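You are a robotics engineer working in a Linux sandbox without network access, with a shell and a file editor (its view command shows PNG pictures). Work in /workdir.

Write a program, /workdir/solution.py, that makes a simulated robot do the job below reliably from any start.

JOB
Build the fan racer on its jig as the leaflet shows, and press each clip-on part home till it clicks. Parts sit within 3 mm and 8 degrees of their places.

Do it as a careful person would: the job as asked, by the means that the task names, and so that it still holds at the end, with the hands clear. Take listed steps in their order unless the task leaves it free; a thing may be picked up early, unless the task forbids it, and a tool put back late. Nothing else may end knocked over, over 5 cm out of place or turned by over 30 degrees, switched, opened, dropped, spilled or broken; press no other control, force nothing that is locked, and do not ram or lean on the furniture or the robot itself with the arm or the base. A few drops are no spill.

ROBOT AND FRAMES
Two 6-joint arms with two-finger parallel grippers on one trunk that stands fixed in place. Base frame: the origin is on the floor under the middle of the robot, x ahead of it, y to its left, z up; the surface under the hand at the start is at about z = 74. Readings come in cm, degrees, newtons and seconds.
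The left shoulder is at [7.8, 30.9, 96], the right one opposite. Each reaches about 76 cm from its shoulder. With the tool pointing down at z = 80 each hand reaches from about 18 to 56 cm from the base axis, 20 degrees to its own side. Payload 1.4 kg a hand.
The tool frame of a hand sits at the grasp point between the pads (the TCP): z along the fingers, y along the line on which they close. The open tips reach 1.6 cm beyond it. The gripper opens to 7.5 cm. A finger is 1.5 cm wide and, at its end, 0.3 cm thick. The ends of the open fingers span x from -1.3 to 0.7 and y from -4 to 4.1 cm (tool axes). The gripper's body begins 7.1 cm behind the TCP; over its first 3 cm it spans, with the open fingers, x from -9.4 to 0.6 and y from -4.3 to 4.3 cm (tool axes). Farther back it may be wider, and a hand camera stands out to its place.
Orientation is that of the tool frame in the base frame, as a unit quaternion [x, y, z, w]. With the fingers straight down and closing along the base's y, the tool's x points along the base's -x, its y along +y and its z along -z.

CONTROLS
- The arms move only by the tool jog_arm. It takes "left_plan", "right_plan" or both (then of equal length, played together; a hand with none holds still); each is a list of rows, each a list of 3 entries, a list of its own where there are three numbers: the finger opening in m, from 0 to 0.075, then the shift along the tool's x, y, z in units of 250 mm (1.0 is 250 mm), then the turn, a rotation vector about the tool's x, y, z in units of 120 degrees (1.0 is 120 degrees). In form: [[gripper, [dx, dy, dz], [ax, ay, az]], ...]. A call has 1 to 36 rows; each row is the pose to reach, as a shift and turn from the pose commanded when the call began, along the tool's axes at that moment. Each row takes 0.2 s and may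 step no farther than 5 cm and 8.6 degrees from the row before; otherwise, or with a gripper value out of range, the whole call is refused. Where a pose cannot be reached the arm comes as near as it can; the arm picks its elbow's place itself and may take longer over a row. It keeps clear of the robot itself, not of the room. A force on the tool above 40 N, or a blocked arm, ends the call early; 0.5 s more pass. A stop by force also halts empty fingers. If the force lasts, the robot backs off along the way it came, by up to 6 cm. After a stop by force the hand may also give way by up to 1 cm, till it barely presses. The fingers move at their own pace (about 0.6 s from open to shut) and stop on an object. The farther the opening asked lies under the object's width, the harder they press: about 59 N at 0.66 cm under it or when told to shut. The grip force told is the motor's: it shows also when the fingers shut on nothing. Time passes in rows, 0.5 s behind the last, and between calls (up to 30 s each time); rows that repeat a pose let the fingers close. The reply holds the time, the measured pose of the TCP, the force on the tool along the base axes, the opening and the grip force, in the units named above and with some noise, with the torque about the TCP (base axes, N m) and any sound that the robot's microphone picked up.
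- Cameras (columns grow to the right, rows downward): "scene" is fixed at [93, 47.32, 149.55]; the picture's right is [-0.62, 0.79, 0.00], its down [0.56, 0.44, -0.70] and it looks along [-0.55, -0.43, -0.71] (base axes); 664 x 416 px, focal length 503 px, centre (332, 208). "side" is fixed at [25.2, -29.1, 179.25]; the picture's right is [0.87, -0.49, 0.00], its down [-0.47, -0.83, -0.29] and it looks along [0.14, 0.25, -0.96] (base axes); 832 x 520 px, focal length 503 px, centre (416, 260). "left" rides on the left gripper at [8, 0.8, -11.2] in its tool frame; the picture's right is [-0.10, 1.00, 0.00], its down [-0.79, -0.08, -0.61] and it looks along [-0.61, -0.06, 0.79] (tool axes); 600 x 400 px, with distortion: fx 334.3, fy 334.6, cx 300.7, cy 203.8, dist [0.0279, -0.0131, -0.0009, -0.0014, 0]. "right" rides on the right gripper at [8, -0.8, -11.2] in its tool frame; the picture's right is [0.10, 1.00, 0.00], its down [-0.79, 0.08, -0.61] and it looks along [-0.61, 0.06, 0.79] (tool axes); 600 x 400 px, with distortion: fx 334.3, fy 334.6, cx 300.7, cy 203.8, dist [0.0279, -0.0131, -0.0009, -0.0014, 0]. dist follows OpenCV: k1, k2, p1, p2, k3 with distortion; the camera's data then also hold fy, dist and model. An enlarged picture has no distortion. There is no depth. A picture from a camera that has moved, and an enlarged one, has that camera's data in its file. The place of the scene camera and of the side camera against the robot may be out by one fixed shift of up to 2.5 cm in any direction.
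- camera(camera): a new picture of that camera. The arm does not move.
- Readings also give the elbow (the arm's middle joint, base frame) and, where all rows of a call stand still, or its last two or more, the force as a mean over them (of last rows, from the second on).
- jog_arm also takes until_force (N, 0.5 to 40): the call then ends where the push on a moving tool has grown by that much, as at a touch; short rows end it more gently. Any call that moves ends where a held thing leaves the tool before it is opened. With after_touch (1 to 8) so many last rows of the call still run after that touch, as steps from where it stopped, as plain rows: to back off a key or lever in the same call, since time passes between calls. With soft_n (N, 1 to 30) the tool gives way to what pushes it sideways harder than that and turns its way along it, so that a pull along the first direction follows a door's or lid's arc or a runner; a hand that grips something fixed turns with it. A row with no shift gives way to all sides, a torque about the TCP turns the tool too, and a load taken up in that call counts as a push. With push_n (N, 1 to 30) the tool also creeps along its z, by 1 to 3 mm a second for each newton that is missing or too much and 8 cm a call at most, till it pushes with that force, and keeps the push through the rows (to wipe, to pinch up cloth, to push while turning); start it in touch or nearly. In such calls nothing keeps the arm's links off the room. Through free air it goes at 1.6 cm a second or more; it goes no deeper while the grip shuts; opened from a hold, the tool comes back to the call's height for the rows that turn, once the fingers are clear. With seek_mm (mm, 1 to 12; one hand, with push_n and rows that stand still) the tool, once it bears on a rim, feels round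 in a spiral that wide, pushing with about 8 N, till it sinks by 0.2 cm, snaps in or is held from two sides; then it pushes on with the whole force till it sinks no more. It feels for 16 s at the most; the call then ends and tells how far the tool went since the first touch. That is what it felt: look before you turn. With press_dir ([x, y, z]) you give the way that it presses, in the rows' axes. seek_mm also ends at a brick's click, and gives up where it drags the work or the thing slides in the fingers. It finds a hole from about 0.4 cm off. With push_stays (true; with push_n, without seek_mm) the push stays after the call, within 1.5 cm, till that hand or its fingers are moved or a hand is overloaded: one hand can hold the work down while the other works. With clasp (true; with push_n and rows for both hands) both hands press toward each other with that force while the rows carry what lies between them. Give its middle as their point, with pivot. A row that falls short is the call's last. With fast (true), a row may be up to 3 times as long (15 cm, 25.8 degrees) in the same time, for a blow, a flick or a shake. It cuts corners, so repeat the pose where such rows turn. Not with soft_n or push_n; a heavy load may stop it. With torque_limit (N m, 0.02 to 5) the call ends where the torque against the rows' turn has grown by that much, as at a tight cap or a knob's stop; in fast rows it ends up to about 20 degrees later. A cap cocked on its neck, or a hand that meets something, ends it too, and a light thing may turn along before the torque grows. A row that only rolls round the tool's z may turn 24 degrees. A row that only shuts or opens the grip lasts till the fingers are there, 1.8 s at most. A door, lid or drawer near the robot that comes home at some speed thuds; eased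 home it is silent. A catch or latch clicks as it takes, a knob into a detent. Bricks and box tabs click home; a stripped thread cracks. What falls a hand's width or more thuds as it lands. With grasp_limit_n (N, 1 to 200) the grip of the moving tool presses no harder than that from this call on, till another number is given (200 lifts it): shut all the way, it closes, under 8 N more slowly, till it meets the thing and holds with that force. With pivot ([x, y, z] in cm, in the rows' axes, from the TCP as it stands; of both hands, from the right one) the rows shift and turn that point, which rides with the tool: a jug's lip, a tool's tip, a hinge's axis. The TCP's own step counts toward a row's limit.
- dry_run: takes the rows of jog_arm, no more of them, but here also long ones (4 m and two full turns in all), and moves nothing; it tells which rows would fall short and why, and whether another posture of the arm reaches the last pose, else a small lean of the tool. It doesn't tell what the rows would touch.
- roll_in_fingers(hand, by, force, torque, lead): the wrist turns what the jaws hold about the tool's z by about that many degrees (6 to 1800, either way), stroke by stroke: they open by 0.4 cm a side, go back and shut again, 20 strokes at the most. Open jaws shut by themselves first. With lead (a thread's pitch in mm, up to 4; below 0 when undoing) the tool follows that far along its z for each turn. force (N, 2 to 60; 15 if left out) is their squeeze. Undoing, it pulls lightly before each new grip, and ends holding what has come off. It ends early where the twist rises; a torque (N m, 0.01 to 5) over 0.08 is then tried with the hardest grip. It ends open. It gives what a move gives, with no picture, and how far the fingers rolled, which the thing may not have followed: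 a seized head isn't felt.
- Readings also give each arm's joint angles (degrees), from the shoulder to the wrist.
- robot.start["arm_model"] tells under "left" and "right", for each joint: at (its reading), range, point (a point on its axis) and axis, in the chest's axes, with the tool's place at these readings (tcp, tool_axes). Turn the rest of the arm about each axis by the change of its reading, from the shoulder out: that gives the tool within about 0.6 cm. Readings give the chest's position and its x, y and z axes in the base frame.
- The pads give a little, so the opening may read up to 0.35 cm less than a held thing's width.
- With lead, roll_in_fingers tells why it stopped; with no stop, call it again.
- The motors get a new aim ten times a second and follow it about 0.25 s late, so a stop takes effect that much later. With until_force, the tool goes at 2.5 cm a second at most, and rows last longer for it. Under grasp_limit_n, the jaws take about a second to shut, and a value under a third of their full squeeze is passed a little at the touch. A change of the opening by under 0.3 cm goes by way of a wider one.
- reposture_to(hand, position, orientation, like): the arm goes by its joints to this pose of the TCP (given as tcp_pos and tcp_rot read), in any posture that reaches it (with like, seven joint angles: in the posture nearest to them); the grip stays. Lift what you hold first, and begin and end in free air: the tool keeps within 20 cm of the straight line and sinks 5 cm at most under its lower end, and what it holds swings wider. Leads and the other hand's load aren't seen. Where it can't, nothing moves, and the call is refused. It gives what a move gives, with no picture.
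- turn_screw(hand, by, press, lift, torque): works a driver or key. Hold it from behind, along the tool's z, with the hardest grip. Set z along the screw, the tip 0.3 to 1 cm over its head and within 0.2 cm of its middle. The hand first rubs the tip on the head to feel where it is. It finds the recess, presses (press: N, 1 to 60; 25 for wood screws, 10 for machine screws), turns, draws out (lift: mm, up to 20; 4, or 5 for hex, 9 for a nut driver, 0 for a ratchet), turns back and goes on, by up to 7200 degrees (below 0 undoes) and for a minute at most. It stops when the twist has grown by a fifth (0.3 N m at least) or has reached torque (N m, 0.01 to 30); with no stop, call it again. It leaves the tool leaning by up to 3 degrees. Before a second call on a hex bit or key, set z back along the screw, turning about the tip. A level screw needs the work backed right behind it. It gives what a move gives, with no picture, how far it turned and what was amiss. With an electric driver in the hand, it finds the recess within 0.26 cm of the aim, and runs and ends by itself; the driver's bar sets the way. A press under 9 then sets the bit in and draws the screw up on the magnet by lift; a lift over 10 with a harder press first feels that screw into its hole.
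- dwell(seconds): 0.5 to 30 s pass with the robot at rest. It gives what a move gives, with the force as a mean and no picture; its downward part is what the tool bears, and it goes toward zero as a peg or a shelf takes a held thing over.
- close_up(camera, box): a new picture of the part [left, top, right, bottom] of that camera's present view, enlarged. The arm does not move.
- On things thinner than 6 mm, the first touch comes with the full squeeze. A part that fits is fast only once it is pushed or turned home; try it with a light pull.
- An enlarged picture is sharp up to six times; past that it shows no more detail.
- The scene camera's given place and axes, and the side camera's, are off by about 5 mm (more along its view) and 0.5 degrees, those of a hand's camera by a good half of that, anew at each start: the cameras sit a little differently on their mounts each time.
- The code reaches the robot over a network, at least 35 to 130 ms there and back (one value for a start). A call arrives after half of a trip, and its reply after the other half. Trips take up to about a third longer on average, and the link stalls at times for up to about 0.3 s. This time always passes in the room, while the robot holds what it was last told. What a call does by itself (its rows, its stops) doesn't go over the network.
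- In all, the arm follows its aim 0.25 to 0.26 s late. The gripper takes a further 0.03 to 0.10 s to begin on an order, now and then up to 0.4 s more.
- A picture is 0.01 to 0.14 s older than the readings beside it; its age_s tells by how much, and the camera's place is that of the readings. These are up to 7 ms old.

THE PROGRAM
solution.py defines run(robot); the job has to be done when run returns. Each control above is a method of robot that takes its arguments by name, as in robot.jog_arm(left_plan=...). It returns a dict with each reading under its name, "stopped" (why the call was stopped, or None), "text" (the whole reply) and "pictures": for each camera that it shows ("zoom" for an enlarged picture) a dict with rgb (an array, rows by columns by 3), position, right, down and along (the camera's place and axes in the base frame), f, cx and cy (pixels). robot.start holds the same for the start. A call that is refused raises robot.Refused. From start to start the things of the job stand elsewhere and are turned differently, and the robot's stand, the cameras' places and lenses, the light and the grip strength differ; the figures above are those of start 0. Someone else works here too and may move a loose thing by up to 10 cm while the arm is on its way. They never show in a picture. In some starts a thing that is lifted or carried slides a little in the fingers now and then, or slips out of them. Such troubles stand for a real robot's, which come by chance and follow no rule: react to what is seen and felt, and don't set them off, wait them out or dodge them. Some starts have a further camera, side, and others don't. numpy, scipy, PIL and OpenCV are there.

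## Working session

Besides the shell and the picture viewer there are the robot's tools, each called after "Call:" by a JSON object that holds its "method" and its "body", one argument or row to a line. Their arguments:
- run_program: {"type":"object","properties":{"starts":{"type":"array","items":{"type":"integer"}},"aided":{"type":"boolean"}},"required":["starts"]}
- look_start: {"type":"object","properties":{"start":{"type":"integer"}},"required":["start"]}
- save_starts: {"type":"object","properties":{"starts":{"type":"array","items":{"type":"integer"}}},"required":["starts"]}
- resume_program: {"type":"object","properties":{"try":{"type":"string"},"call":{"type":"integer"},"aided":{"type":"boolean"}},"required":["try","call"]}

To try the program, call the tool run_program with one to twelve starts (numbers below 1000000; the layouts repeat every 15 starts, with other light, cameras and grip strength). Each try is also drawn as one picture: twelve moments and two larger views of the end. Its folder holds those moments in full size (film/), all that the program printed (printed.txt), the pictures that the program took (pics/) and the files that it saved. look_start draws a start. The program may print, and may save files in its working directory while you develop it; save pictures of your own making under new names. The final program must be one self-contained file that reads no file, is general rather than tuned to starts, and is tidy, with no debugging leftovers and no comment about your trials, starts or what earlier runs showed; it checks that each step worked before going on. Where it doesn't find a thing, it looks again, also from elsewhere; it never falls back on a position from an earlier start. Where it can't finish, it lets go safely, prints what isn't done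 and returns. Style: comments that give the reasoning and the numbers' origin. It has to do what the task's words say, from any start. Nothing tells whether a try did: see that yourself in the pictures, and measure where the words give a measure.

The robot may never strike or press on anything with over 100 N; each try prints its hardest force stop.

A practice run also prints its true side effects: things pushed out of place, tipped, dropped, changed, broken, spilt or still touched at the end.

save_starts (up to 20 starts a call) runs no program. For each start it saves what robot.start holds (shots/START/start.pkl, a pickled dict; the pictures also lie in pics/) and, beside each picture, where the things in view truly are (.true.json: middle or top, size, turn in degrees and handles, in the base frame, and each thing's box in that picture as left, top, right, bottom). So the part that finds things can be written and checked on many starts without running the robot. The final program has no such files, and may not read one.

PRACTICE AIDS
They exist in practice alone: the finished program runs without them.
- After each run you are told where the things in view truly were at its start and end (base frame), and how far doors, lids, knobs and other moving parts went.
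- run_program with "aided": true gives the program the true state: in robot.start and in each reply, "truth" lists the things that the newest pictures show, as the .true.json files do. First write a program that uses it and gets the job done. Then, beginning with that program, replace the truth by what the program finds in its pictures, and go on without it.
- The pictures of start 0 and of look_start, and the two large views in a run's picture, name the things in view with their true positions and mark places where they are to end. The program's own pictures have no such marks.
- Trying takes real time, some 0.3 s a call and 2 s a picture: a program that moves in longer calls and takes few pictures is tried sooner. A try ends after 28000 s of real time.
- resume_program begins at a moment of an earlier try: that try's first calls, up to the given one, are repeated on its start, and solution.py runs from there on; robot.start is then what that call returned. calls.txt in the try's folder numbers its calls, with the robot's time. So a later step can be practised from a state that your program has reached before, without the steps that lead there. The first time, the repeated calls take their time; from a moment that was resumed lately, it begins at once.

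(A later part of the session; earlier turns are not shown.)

Call:
{"method": "run_program", "body": {
  "starts": [72,73,74,75,76,78,80,83,85,86]
}}

```text
start 72: the program ran to its end; ended at 1778 s after 1370 calls; force stops 0; side effects: none; picture: runs/034_start72/film.png
truly, at the start (base frame, cm): racer wheel set middle [58.1, 8.5, 77.1], turned 33.0 degrees; racer wheel set middle [36.0, 9.2, 77.1], turned 142.0 degrees; racer battery middle [28.9, -14.3, 75.9], turned -37.0 degrees; racer motor middle [55.5, -25.8, 76.6], turned -180.0 degrees; axle keeper middle [45.7, 40.7, 75.9], turned 5.0 degrees; axle keeper middle [31.1, 37.2, 75.9], turned 23.0 degrees; bumper middle [27.6, 28.4, 75.0], turned 8.0 degrees; marker lamp middle [60.4, 34.1, 76.1], turned -69.0 degrees; marker lamp middle [57.5, 22.3, 76.1], turned 158.0 degrees; battery strap middle [41.0, 21.3, 76.3], turned 66.0 degrees; power jumper middle [48.5, -33.6, 75.0], turned -53.0 degrees; motor pylon middle [60.8, -28.8, 77.2], turned 103.0 degrees; motor clamp middle [39.7, -24.4, 76.7], turned -140.0 degrees; pink propeller middle [46.2, -25.0, 76.7], turned -90.0 degrees; fan guard middle [45.0, -17.0, 79.4], turned -90.0 degrees; tail fin middle [38.5, -31.0, 78.9], turned 16.0 degrees
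truly, at the end (base frame, cm): racer wheel set middle [50.0, 3.0, 77.2], turned 90.0 degrees; racer wheel set middle [50.0, 14.0, 77.2], turned -90.0 degrees; racer battery middle [50.0, 9.6, 77.4], turned -90.0 degrees; racer motor middle [50.1, -1.0, 81.0], turned 175.0 degrees; axle keeper middle [50.0, 14.0, 77.4], turned -90.0 degrees; axle keeper middle [50.1, 3.0, 77.4], turned 90.0 degrees; bumper middle [50.0, 17.4, 77.6], turned 90.0 degrees; marker lamp middle [48.1, 17.4, 78.8], turned 131.0 degrees; marker lamp middle [51.9, 17.4, 78.8], turned -20.0 degrees; battery strap middle [50.1, 9.5, 77.7], turned -90.0 degrees; power jumper middle [50.1, 5.7, 77.6], turned 91.0 degrees; motor pylon middle [50.1, -0.6, 78.6], turned -89.0 degrees; motor clamp middle [50.1, -0.6, 81.3], turned -89.0 degrees; pink propeller middle [50.5, -3.6, 81.3], turned -179.0 degrees; fan guard middle [50.1, -5.0, 80.8], turned -90.0 degrees; tail fin middle [50.1, -7.5, 80.3], turned -89.0 degrees
The fan racer is built.

start 73: the program ran to its end; ended at 1474 s after 1049 calls; force stops 0; side effects: none; picture: runs/034_start73/film.png
truly, at the start (base frame, cm): racer wheel set middle [49.9, 27.7, 77.1], turned -123.0 degrees; racer wheel set middle [61.7, 26.6, 76.6], turned 89.0 degrees; racer battery middle [44.9, 20.5, 76.0], turned -46.0 degrees; racer motor middle [55.5, -35.8, 76.6], turned -180.0 degrees; axle keeper middle [36.1, 29.3, 75.9], turned 179.0 degrees; axle keeper middle [57.1, 5.8, 75.9], turned 28.0 degrees; bumper middle [27.6, 27.0, 75.0], turned 13.0 degrees; marker lamp middle [63.3, 19.9, 74.9], turned -179.0 degrees; marker lamp middle [43.0, 27.2, 76.1], turned 113.0 degrees; battery strap middle [43.6, 5.1,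 76.3], turned 149.0 degrees; power jumper middle [31.3, 14.7, 76.2], turned -29.0 degrees; motor pylon middle [65.3, -29.1, 75.8], turned -78.0 degrees; motor clamp middle [35.1, -40.7, 76.7], turned -84.0 degrees; pink propeller middle [46.2, -35.0, 76.7], turned -90.0 degrees; fan guard middle [45.0, -27.0, 79.4], turned -90.0 degrees; tail fin middle [39.0, -21.6, 78.9], turned -115.0 degrees
truly, at the end (base frame, cm): racer wheel set middle [49.8, 4.0, 77.2], turned -90.0 degrees; racer wheel set middle [49.8, -7.0, 77.2], turned 90.0 degrees; racer battery middle [49.9, -0.4, 77.4], turned -90.0 degrees; racer motor middle [55.5, -35.8, 76.6], turned -180.0 degrees; axle keeper middle [49.9, 4.0, 77.4], turned -90.0 degrees; axle keeper middle [50.0, -7.0, 77.4], turned 89.0 degrees; bumper middle [49.9, 7.4, 77.6], turned 90.0 degrees; marker lamp middle [48.0, 7.4, 78.8], turned 149.0 degrees; marker lamp middle [51.8, 7.4, 78.8], turned 134.0 degrees; battery strap middle [50.0, -0.5, 77.7], turned -89.0 degrees; power jumper middle [50.0, -4.3, 77.6], turned -89.0 degrees; motor pylon middle [65.3, -29.1, 75.8], turned -78.0 degrees; motor clamp middle [35.1, -40.7, 76.7], turned -84.0 degrees; pink propeller middle [46.2, -35.0, 76.7], turned -90.0 degrees; fan guard middle [45.0, -27.0, 79.4], turned -90.0 degrees; tail fin middle [39.0, -21.6, 78.9], turned -115.0 degrees
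Not fitted: pylon, motor, clamp, propeller, fin, guard
7 of 7 fitted clips are home. The last mishap: no pylon is to be found

start 74: the program ran to its end; ended at 2454 s after 1845 calls; force stops 0; side effects: none; picture: runs/034_start74/film.png
truly, at the start (base frame, cm): racer wheel set middle [41.7, 30.4, 77.1], turned 77.0 degrees; racer wheel set middle [62.1, 14.4, 77.1], turned -72.0 degrees; racer battery middle [39.7, 8.7, 76.0], turned 17.0 degrees; racer motor middle [60.5, -35.8, 76.6], turned -180.0 degrees; axle keeper middle [48.9, 29.3, 75.9], turned -44.0 degrees; axle keeper middle [33.4, -2.6, 75.4], turned -177.0 degrees; bumper middle [56.8, 34.6, 75.0], turned -64.0 degrees; marker lamp middle [65.8, 4.8, 76.1], turned 20.0 degrees; marker lamp middle [63.6, -4.2, 76.1], turned 4.0 degrees; battery strap middle [47.7, -1.8, 76.3], turned 160.0 degrees; power jumper middle [41.4, 18.1, 76.2], turned 120.0 degrees; motor pylon middle [64.4, -44.3, 76.5], turned 65.0 degrees; motor clamp middle [37.9, -35.7, 76.7], turned -21.0 degrees; pink propeller middle [51.2, -35.0, 76.7], turned -90.0 degrees; fan guard middle [50.0, -27.0, 79.4], turned -90.0 degrees; tail fin middle [40.2, -41.6, 78.9], turned -1.0 degrees
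truly, at the end (base frame, cm): racer wheel set middle [54.9, 3.9, 77.2], turned 90.0 degrees; racer wheel set middle [54.8, -7.1, 77.2], turned -90.0 degrees; racer battery middle [55.0, -0.5, 77.4], turned -90.0 degrees; racer motor middle [54.9, -11.1, 81.0], turned 170.0 degrees; axle keeper middle [55.1, 4.0, 77.4], turned -91.0 degrees; axle keeper middle [55.0, -7.0, 77.4], turned 90.0 degrees; bumper middle [55.1, 7.4, 77.6], turned -91.0 degrees; marker lamp middle [57.0, 7.4, 78.8], turned 48.0 degrees; marker lamp middle [53.2, 7.4, 78.8], turned -3.0 degrees; battery strap middle [55.0, -0.5, 77.7], turned -90.0 degrees; power jumper middle [55.0, -4.3, 77.6], turned 90.0 degrees; motor pylon middle [55.0, -10.6, 78.6], turned -90.0 degrees; motor clamp middle [55.0, -10.6, 81.3], turned 89.0 degrees; pink propeller middle [55.2, -13.7, 80.6], turned 178.0 degrees; fan guard middle [55.0, -15.0, 80.8], turned -91.0 degrees; tail fin middle [55.0, -17.5, 80.3], turned -90.0 degrees
The fan racer is built.

start 75: the program ran to its end; ended at 1623 s after 1295 calls; force stops 0; side effects: none; picture: runs/034_start75/film.png
truly, at the start (base frame, cm): racer wheel set middle [35.4, 36.5, 76.6], turned 177.0 degrees; racer wheel set middle [43.2, 37.4, 76.6], turned 122.0 degrees; racer battery middle [46.4, 15.6, 76.0], turned -143.0 degrees; racer motor middle [60.5, -30.8, 76.6], turned -180.0 degrees; axle keeper middle [39.1, 5.2, 75.9], turned -171.0 degrees; axle keeper middle [36.0, 27.9, 75.9], turned 4.0 degrees; bumper middle [63.0, 11.9, 76.2], turned 43.0 degrees; marker lamp middle [47.9, 0.7, 76.1], turned 125.0 degrees; marker lamp middle [46.2, 20.2, 76.1], turned -173.0 degrees; battery strap middle [35.7, 17.7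, 76.3], turned -119.0 degrees; power jumper middle [49.7, 4.2, 76.2], turned -106.0 degrees; motor pylon middle [69.1, -25.8, 76.0], turned 158.0 degrees; motor clamp middle [49.6, -37.7, 76.1], turned 34.0 degrees; pink propeller middle [51.2, -30.0, 76.7], turned -90.0 degrees; fan guard middle [50.0, -22.0, 79.4], turned -90.0 degrees; tail fin middle [40.3, -45.3, 74.5], turned 179.0 degrees
truly, at the end (base frame, cm): racer wheel set middle [54.8, -2.0, 77.2], turned 90.0 degrees; racer wheel set middle [54.8, 9.0, 77.2], turned 90.0 degrees; racer battery middle [55.0, 4.5, 77.4], turned -90.0 degrees; racer motor middle [54.9, -6.0, 81.0], turned 169.0 degrees; axle keeper middle [55.0, 9.0, 77.4], turned -91.0 degrees; axle keeper middle [55.0, -2.0, 77.4], turned 90.0 degrees; bumper middle [55.0, 12.4, 77.6], turned 89.0 degrees; marker lamp middle [53.1, 12.4, 78.8], turned -28.0 degrees; marker lamp middle [56.9, 12.4, 78.8], turned 16.0 degrees; battery strap middle [55.0, 4.5, 77.7], turned -90.0 degrees; power jumper middle [55.0, 0.7, 77.6], turned -90.0 degrees; motor pylon middle [55.0, -5.6, 78.6], turned -90.0 degrees; motor clamp middle [55.0, -5.6, 81.3], turned 90.0 degrees; pink propeller middle [54.9, -8.6, 80.5], turned 177.0 degrees; fan guard middle [55.0, -10.0, 80.8], turned -90.0 degrees; tail fin middle [55.0, -12.5, 80.3], turned -89.0 degrees
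The fan racer is built.

start 76: the program ran to its end; ended at 1516 s after 1183 calls; force stops 0; side effects: none; picture: runs/034_start76/film.png
truly, at the start (base frame, cm): racer wheel set middle [37.9, 36.6, 75.9], turned 161.0 degrees; racer wheel set middle [34.7, 22.1, 77.1], turned 153.0 degrees; racer battery middle [32.4, -26.0, 76.0], turned 73.0 degrees; racer motor middle [55.5, -35.8, 76.6], turned -180.0 degrees; axle keeper middle [57.1, 3.3, 75.9], turned -67.0 degrees; axle keeper middle [28.4, 13.3, 75.5], turned -147.0 degrees; bumper middle [42.7, 1.5, 76.2], turned 173.0 degrees; marker lamp middle [59.3, 26.4, 76.1], turned 23.0 degrees; marker lamp middle [32.7, -9.3, 76.1], turned -40.0 degrees; battery strap middle [34.8, -31.9, 76.3], turned 61.0 degrees; power jumper middle [59.9, -21.5, 76.2], turned 171.0 degrees; motor pylon middle [45.2, -44.0, 76.6], turned 49.0 degrees; motor clamp middle [51.2, -21.5, 76.7], turned -121.0 degrees; pink propeller middle [46.2, -35.0, 76.7], turned -90.0 degrees; fan guard middle [45.0, -27.0, 79.4], turned -90.0 degrees; tail fin middle [44.1, -16.6, 78.9], turned 106.0 degrees
truly, at the end (base frame, cm): racer wheel set middle [49.8, 4.0, 77.2], turned 90.0 degrees; racer wheel set middle [49.9, -7.0, 77.2], turned 90.0 degrees; racer battery middle [50.0, -0.4, 77.4], turned -90.0 degrees; racer motor middle [49.9, -11.0, 81.0], turned 172.0 degrees; axle keeper middle [50.0, 4.0, 77.4], turned -90.0 degrees; axle keeper middle [50.0, -7.0, 77.4], turned 91.0 degrees; bumper middle [50.0, 7.4, 77.6], turned 90.0 degrees; marker lamp middle [48.1, 7.4, 78.8], turned 18.0 degrees; marker lamp middle [51.9, 7.4, 78.8], turned -4.0 degrees; battery strap middle [50.0, -0.5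, 77.7], turned 90.0 degrees; power jumper middle [50.0, -4.3, 77.6], turned -90.0 degrees; motor pylon middle [50.0, -10.6, 78.6], turned -90.0 degrees; motor clamp middle [50.0, -10.6, 81.3], turned -90.0 degrees; pink propeller middle [49.8, -13.6, 81.5], turned -1.0 degrees; fan guard middle [50.0, -15.0, 80.8], turned -90.0 degrees; tail fin middle [50.0, -17.5, 80.3], turned -90.0 degrees
The fan racer is built.

start 78: the program ran to its end; ended at 1879 s after 1451 calls; force stops 0; side effects: none; picture: runs/034_start78/film.png
truly, at the start (base frame, cm): racer wheel set middle [41.0, 39.3, 76.6], turned 176.0 degrees; racer wheel set middle [50.6, 15.8, 77.1], turned -167.0 degrees; racer battery middle [40.2, -0.4, 76.0], turned -173.0 degrees; racer motor middle [65.5, -30.8, 76.6], turned -180.0 degrees; axle keeper middle [43.4, 29.1, 75.9], turned -5.0 degrees; axle keeper middle [51.8, 1.4, 75.9], turned 11.0 degrees; bumper middle [55.7, 38.5, 75.5], turned 90.0 degrees; marker lamp middle [38.0, 31.1, 74.9], turned -95.0 degrees; marker lamp middle [66.1, 35.1, 76.1], turned -70.0 degrees; battery strap middle [40.3, -7.6, 75.8], turned 77.0 degrees; power jumper middle [69.9, 2.3, 76.2], turned 150.0 degrees; motor pylon middle [60.5, -16.7, 77.2], turned 5.0 degrees; motor clamp middle [38.8, -19.6, 76.1], turned 102.0 degrees; pink propeller middle [56.2, -30.0, 76.7], turned -90.0 degrees; fan guard middle [55.0, -22.0, 79.4], turned -90.0 degrees; tail fin middle [46.1, -12.1, 78.9], turned -11.0 degrees
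truly, at the end (base frame, cm): racer wheel set middle [59.8, 9.0, 77.2], turned 91.0 degrees; racer wheel set middle [59.8, -2.0, 77.2], turned -90.0 degrees; racer battery middle [60.0, 4.5, 77.4], turned -89.0 degrees; racer motor middle [59.9, -6.0, 81.0], turned -1.0 degrees; axle keeper middle [59.9, 9.0, 77.4], turned 90.0 degrees; axle keeper middle [60.0, -2.0, 77.4], turned 91.0 degrees; bumper middle [59.9, 12.4, 77.6], turned -91.0 degrees; marker lamp middle [61.8, 12.4, 78.8], turned -98.0 degrees; marker lamp middle [58.0, 12.4, 78.8], turned -101.0 degrees; battery strap middle [60.0, 4.5, 77.7], turned 91.0 degrees; power jumper middle [60.0, 0.7, 77.6], turned -90.0 degrees; motor pylon middle [60.0, -5.6, 78.6], turned -89.0 degrees; motor clamp middle [60.0, -5.6, 81.3], turned 91.0 degrees; pink propeller middle [60.1, -8.6, 80.5], turned 178.0 degrees; fan guard middle [60.1, -10.0, 80.8], turned -90.0 degrees; tail fin middle [60.1, -12.5, 80.3], turned -90.0 degrees
The fan racer is built.

start 80: the program ran to its end; ended at 1657 s after 1295 calls; force stops 0; side effects: none; picture: runs/034_start80/film.png
truly, at the start (base frame, cm): racer wheel set middle [44.9, 8.7, 77.1], turned 37.0 degrees; racer wheel set middle [52.7, 41.1, 77.1], turned -98.0 degrees; racer battery middle [48.1, 20.0, 76.0], turned 106.0 degrees; racer motor middle [60.5, -25.8, 76.6], turned -180.0 degrees; axle keeper middle [32.8, 22.1, 75.3], turned 76.0 degrees; axle keeper middle [33.8, 15.7, 75.6], turned -138.0 degrees; bumper middle [37.3, 43.8, 75.6], turned 106.0 degrees; marker lamp middle [59.7, 14.9, 76.1], turned -97.0 degrees; marker lamp middle [48.6, -1.2, 76.1], turned -36.0 degrees; battery strap middle [44.6, -26.3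, 76.3], turned 32.0 degrees; power jumper middle [63.1, -6.3, 76.2], turned -126.0 degrees; motor pylon middle [41.6, -16.9, 77.2], turned 132.0 degrees; motor clamp middle [37.5, -4.4, 76.7], turned -58.0 degrees; pink propeller middle [51.2, -25.0, 76.7], turned -90.0 degrees; fan guard middle [50.0, -17.0, 79.4], turned -90.0 degrees; tail fin middle [67.8, -21.8, 77.7], turned -140.0 degrees
truly, at the end (base frame, cm): racer wheel set middle [54.9, 14.1, 77.2], turned 90.0 degrees; racer wheel set middle [54.8, 3.0, 77.2], turned -90.0 degrees; racer battery middle [55.0, 9.6, 77.4], turned -91.0 degrees; racer motor middle [54.8, -0.9, 81.0], turned 173.0 degrees; axle keeper middle [55.0, 3.0, 77.4], turned -91.0 degrees; axle keeper middle [55.0, 14.0, 77.4], turned -90.0 degrees; bumper middle [55.0, 17.4, 77.6], turned 90.0 degrees; marker lamp middle [56.9, 17.4, 78.8], turned 106.0 degrees; marker lamp middle [53.1, 17.5, 78.8], turned -137.0 degrees; battery strap middle [55.0, 9.5, 77.7], turned 89.0 degrees; power jumper middle [55.0, 5.7, 77.6], turned 91.0 degrees; motor pylon middle [55.0, -0.6, 78.6], turned -90.0 degrees; motor clamp middle [55.0, -0.6, 81.3], turned -90.0 degrees; pink propeller middle [55.1, -3.5, 80.5], turned -180.0 degrees; fan guard middle [55.0, -5.0, 80.8], turned -90.0 degrees; tail fin middle [55.0, -7.4, 80.3], turned -91.0 degrees
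The fan racer is built.

start 83: the program ran to its end; ended at 1458 s after 1176 calls; force stops 0; side effects: none; picture: runs/034_start83/film.png
truly, at the start (base frame, cm): racer wheel set middle [30.9, 32.5, 76.6], turned 95.0 degrees; racer wheel set middle [57.9, 10.5, 77.1], turned 110.0 degrees; racer battery middle [42.5, 9.1, 76.0], turned -21.0 degrees; racer motor middle [55.5, -30.8, 76.6], turned -180.0 degrees; axle keeper middle [39.2, 38.7, 75.4], turned -34.0 degrees; axle keeper middle [32.7, 14.5, 75.9], turned -39.0 degrees; bumper middle [47.3, 38.3, 75.5], turned -90.0 degrees; marker lamp middle [58.5, 17.3, 76.1], turned -177.0 degrees; marker lamp middle [40.1, 26.7, 76.1], turned 170.0 degrees; battery strap middle [35.1, -22.1, 76.3], turned -152.0 degrees; power jumper middle [41.4, -6.6, 76.2], turned 37.0 degrees; motor pylon middle [33.3, -36.0, 77.2], turned 36.0 degrees; motor clamp middle [40.2, -16.7, 76.7], turned 141.0 degrees; pink propeller middle [46.2, -30.0, 76.7], turned -90.0 degrees; fan guard middle [45.0, -22.0, 79.4], turned -90.0 degrees; tail fin middle [32.4, -9.9, 78.9], turned 49.0 degrees
truly, at the end (base frame, cm): racer wheel set middle [49.8, -2.0, 77.2], turned 90.0 degrees; racer wheel set middle [49.8, 9.0, 77.2], turned 90.0 degrees; racer battery middle [49.9, 4.5, 77.4], turned -90.0 degrees; racer motor middle [49.9, -6.0, 81.0], turned 172.0 degrees; axle keeper middle [50.0, -2.0, 77.4], turned -90.0 degrees; axle keeper middle [50.0, 9.0, 77.4], turned -90.0 degrees; bumper middle [50.0, 12.4, 77.6], turned 90.0 degrees; marker lamp middle [48.1, 12.4, 78.8], turned 166.0 degrees; marker lamp middle [51.9, 12.4, 78.8], turned -35.0 degrees; battery strap middle [50.0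, 4.5, 77.7], turned -90.0 degrees; power jumper middle [50.0, 0.7, 77.6], turned 90.0 degrees; motor pylon middle [50.0, -5.6, 78.6], turned -90.0 degrees; motor clamp middle [50.0, -5.6, 81.3], turned -89.0 degrees; pink propeller middle [50.1, -8.6, 80.5], turned 179.0 degrees; fan guard middle [50.0, -10.0, 80.8], turned -90.0 degrees; tail fin middle [50.0, -12.5, 80.3], turned -90.0 degrees
The fan racer is built.

start 85: the program ran to its end; ended at 1592 s after 1291 calls; force stops 0; side effects: none; picture: runs/034_start85/film.png
truly, at the start (base frame, cm): racer wheel set middle [57.9, 39.3, 77.1], turned -171.0 degrees; racer wheel set middle [46.1, 44.8, 76.5], turned -151.0 degrees; racer battery middle [58.1, -13.7, 76.0], turned -100.0 degrees; racer motor middle [60.5, -25.8, 76.6], turned -180.0 degrees; axle keeper middle [44.6, 29.9, 75.9], turned 157.0 degrees; axle keeper middle [36.9, 2.7, 75.9], turned 153.0 degrees; bumper middle [52.2, 41.2, 76.2], turned 10.0 degrees; marker lamp middle [36.2, 15.5, 76.1], turned 112.0 degrees; marker lamp middle [64.2, 1.1, 76.1], turned 42.0 degrees; battery strap middle [32.4, 36.9, 74.8], turned -177.0 degrees; power jumper middle [32.9, -17.6, 74.7], turned -27.0 degrees; motor pylon middle [36.2, -10.9, 77.2], turned 32.0 degrees; motor clamp middle [64.8, 8.2, 76.7], turned 106.0 degrees; pink propeller middle [51.2, -25.0, 76.7], turned -90.0 degrees; fan guard middle [50.0, -17.0, 79.4], turned -90.0 degrees; tail fin middle [46.4, -33.8, 77.7], turned 162.0 degrees
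truly, at the end (base frame, cm): racer wheel set middle [54.8, 3.0, 77.2], turned 90.0 degrees; racer wheel set middle [54.9, 14.0, 77.2], turned -90.0 degrees; racer battery middle [54.9, 9.5, 77.4], turned -90.0 degrees; racer motor middle [54.9, -1.1, 81.0], turned 172.0 degrees; axle keeper middle [55.0, 14.0, 77.4], turned 90.0 degrees; axle keeper middle [55.0, 3.0, 77.4], turned -90.0 degrees; bumper middle [55.0, 17.4, 77.6], turned -90.0 degrees; marker lamp middle [56.9, 17.4, 78.8], turned -32.0 degrees; marker lamp middle [53.1, 17.4, 78.8], turned 0.0 degrees; battery strap middle [55.0, 9.5, 77.7], turned 89.0 degrees; power jumper middle [55.0, 5.7, 77.6], turned -91.0 degrees; motor pylon middle [55.0, -0.6, 78.6], turned -90.0 degrees; motor clamp middle [55.0, -0.6, 81.3], turned 90.0 degrees; pink propeller middle [55.3, -3.7, 81.2], turned 180.0 degrees; fan guard middle [55.0, -5.0, 80.8], turned -90.0 degrees; tail fin middle [55.0, -7.5, 80.3], turned -90.0 degrees
The fan racer is built.

start 86: the program ran to its end; ended at 1637 s after 1300 calls; force stops 0; side effects: none; picture: runs/034_start86/film.png
truly, at the start (base frame, cm): racer wheel set middle [69.2, 26.7, 76.6], turned 134.0 degrees; racer wheel set middle [49.8, 10.8, 77.1], turned 173.0 degrees; racer battery middle [46.9, 26.0, 76.0], turned 90.0 degrees; racer motor middle [65.5, -40.8, 76.6], turned -180.0 degrees; axle keeper middle [70.1, 7.0, 75.9], turned 174.0 degrees; axle keeper middle [40.9, 10.9, 75.9], turned 81.0 degrees; bumper middle [56.3, 25.9, 76.2], turned -128.0 degrees; marker lamp middle [54.1, -8.7, 76.1], turned 165.0 degrees; marker lamp middle [66.5, 8.1, 76.1], turned -79.0 degrees; battery strap middle [43.3, -11.9, 76.3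], turned 176.0 degrees; power jumper middle [43.9, 0.4, 76.2], turned 3.0 degrees; motor pylon middle [40.9, -44.9, 77.2], turned 141.0 degrees; motor clamp middle [39.4, -21.9, 76.1], turned 51.0 degrees; pink propeller middle [56.2, -40.0, 76.7], turned -90.0 degrees; fan guard middle [55.0, -32.0, 79.4], turned -90.0 degrees; tail fin middle [49.0, -6.6, 78.9], turned 100.0 degrees
truly, at the end (base frame, cm): racer wheel set middle [59.9, -12.0, 77.2], turned 90.0 degrees; racer wheel set middle [60.0, -0.9, 77.2], turned -90.0 degrees; racer battery middle [60.0, -5.4, 77.4], turned -90.0 degrees; racer motor middle [60.0, -15.9, 81.0], turned 175.0 degrees; axle keeper middle [60.0, -12.0, 77.4], turned 91.0 degrees; axle keeper middle [60.1, -1.0, 77.4], turned 90.0 degrees; bumper middle [60.1, 2.4, 77.6], turned -91.0 degrees; marker lamp middle [58.2, 2.5, 78.8], turned 111.0 degrees; marker lamp middle [62.0, 2.4, 78.8], turned -66.0 degrees; battery strap middle [60.0, -5.5, 77.7], turned 89.0 degrees; power jumper middle [60.0, -9.3, 77.6], turned -90.0 degrees; motor pylon middle [60.0, -15.6, 78.6], turned -90.0 degrees; motor clamp middle [60.0, -15.6, 81.3], turned 90.0 degrees; pink propeller middle [60.2, -18.5, 81.4], turned 180.0 degrees; fan guard middle [60.0, -20.0, 80.8], turned -91.0 degrees; tail fin middle [60.0, -22.4, 80.3], turned -90.0 degrees
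The fan racer is built.
```

```bash
cd /workdir && ls && wc -l src/*.py && grep -n -i "pylon" runs/034_start73/log.txt | head -60
```

```text
__pycache__
dev
pics
runs
shots
solution.py
src
src_ctx10
src_ctx11
src_ctx9
src_run029
src_run030
src_run032
src_run034
start0
   236 src/a_geo.py
   188 src/b_models.py
    80 src/b_parts.py
   361 src/c_fit.py
   291 src/d_arm.py
   396 src/e_plan.py
   279 src/f_find.py
   411 src/g_bench.py
   350 src/h_job.py
   263 src/i_run.py
  2855 total
57:STEP 10 pylon t=799 cpu=71
59: inspect pylon 6 views sup 0.09 margin 0.01 at [ 20.2 -24.1   0.8] tilt 6 130
60:   LOST pylon [ 19.63 -24.26   0.91]
61: TROUBLE the pylon isn't where it was thought to be 130 
62:survey 13: 4 views [] missing ['pylon']
66: inspect pylon 2 views None 154
67:   LOST pylon [ 28.44 -19.21   0.8 ]
68: TROUBLE the pylon isn't where it was thought to be 154 
71:survey 13: 5 views [] missing ['pylon']
73:survey 100: 18 views  missing ['pylon']
74: TROUBLE no pylon is to be found 177 
77: inspect pylon 6 views sup 0.09 margin 0.01 at [ 20.3 -24.3   0.8] tilt 5 199
78:   LOST pylon [ 19.73 -23.99   0.67]
79: TROUBLE the pylon isn't where it was thought to be 199 
80:survey 13: 6 views [] missing ['pylon']
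84: inspect pylon 2 views None 223
85:   LOST pylon [ -0.85 -22.89   2.69]
86: TROUBLE the pylon isn't where it was thought to be 223 
87:survey 13: 5 views [] missing ['pylon']
88: TROUBLE no pylon is to be found 228 
89: TROUBLE no pylon is to be found 228 
90: TROUBLE no pylon is to be found 228 
91: TROUBLE no pylon is to be found 228 
92: TROUBLE no pylon is to be found 228 
93: TROUBLE no pylon is to be found 228 
94: TROUBLE no pylon is to be found 228 
```

```bash
cd /workdir && for s in 72 73 74 75 76 78 80 83 85 86; do echo "== $s"; grep -n -E "LOST|TROUBLE|SLID|POP" runs/034_start$s/log.txt | cut -c1-200; done; cat dev/final.sh; cat dev/mk.sh
```

```text
== 72
10: (noslid 0.10>0.13 0.40 6) h0.10 TROUBLE the wheels isn't in the fingers as it was 27 
11: h0.18 SLID 0.08 14.5,0.0,0.6° 0.10,0.17,-0.25 28
12: h0.50 SLID 0.18 12.9,-0.0,-0.9° -0.11,-0.99,0.30 29
45: (noslid 0.67>0.66 0.20 4) h0.67  in [0. 0.] (noslid 0.64>0.67 0.20 5) h0.64 h0.53 SLID 0.46 0.1,-2.8,0.1° -0.13,-0.02,0.23 97
97: take right cost 8.4 w 5.50/7.5 weak 2.0 tilt 44 [0.64 0.02 0] [0.63 0.02 0] <regain> TROUBLE the fingers don't get to the propeller 195 
100: take right cost 12.4 w 5.50/7.5 weak 4.0 tilt 44 [0.63 0.01 0] [0.63 0.01 0] <regain> TROUBLE the fingers don't get to the propeller 203 
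120: h0.39 SLID 0.29 3.0,-0.1,0.3° 0.01,0.16,0.10 243
== 73
60:   LOST pylon [ 19.63 -24.26   0.91]
61: TROUBLE the pylon isn't where it was thought to be 130 
67:   LOST pylon [ 28.44 -19.21   0.8 ]
68: TROUBLE the pylon isn't where it was thought to be 154 
74: TROUBLE no pylon is to be found 177 
78:   LOST pylon [ 19.73 -23.99   0.67]
79: TROUBLE the pylon isn't where it was thought to be 199 
85:   LOST pylon [ -0.85 -22.89   2.69]
86: TROUBLE the pylon isn't where it was thought to be 223 
88: TROUBLE no pylon is to be found 228 
89: TROUBLE no pylon is to be found 228 
90: TROUBLE no pylon is to be found 228 
91: TROUBLE no pylon is to be found 228 
92: TROUBLE no pylon is to be found 228 
93: TROUBLE no pylon is to be found 228 
94: TROUBLE no pylon is to be found 228 
== 74
31: h0.24 SLID 0.20 -1.0,-7.1,0.3° -0.29,0.05,-0.07 71
32: (noslid 0.20>0.21 0.21 8) h0.20  in [0. 0.] (noslid 0.30>0.35 0.07 7) h0.30 h0.41 SLID 0.30 0.9,5.4,3.6° 0.23,0.01,0.27 74
33: (0.08,-0.09) h0.29 SLID 0.21 0.9,6.6,2.9° 0.22,0.19,-0.14 75
102:   LOST pylon [ 4.52 -5.58  3.4 ]
103: TROUBLE the pylon isn't where it was thought to be 216 
108: TROUBLE no pylon is to be found 240 
== 75
68: h0.47 SLID 0.18 0.0,0.6,0.9° 0.36,-0.08,0.07 138
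96: [0.34 0.29 4] g2.7/0 g2.43/0 off 0.09 TROUBLE the fingers didn't shut on the fin as they should 190 
== 76
10: h0.52  in [0. 0.] h0.53 SLID 0.50 -4.8,0.0,0.2° 0.01,0.12,0.03 28
== 78
38: take right cost 28.0 w 1.40/3.4 weak 3.7 tilt 53 [0.63 0.01 1] [0.58 0.04 1] <regain> TROUBLE the fingers don't get to the jumper 84 
41: take right cost 33.3 w 1.40/3.4 weak 6.5 tilt 53 [0.62 0.03 0] [0.60 0.03 0] g0.67/0 g0.67/0 off 0.10 TROUBLE the fingers didn't shut on the jumper as they should 88 
== 80
53: (noslid 0.33>0.50 0.89 1) h0.33  in [0. 0.] (noslid 0.26>0.39 0.85 1) h0.26 h0.41 SLID 0.24 0.1,1.1,-0.3° -0.04,0.07,0.86 115
75: h0.39 SLID 0.12 -0.4,0.4,1.0° -0.01,0.02,0.39 152
== 83
96:  in [0.05 0.05] h0.43 SLID 0.39 -0.2,-15.4,0.5° -1.62,0.00,0.01 195
== 85
30: take left cost 6.0 w 2.64/4.9 weak 2.0 tilt 18 [0.03 0.08 1] TROUBLE the battery doesn't lie as it did 71 
51: h0.43  in [0. 0.] h0.42 h0.35 (-0.01,0.10) (noslid 0.28>0.31 0.12 5) h0.28 (-0.09,-0.13) h0.44 SLID 0.33 -0.7,-16.8,2.3° -0.52,-0.19,-0.30 123
== 86
20: h0.61  in [0. 0.] h0.32 h0.33 (-0.02,0.10) h0.39 SLID 0.34 -10.5,-0.0,0.2° -0.01,0.46,0.39 50
39: [0.02 0.26 0] TROUBLE the battery doesn't lie as it did 84 
41:   LOST battery [-9.27 24.77  0.84]
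42: TROUBLE the battery isn't where it was thought to be 86 
#!/bin/sh
cd /workdir; cat src/*.py | grep -v '#D$' > ${1:-solution.py}; python3 -m py_compile ${1:-solution.py}
#!/bin/sh
cd /workdir; cat src/*.py "$@" > solution.py; python3 -m py_compile solution.py
```

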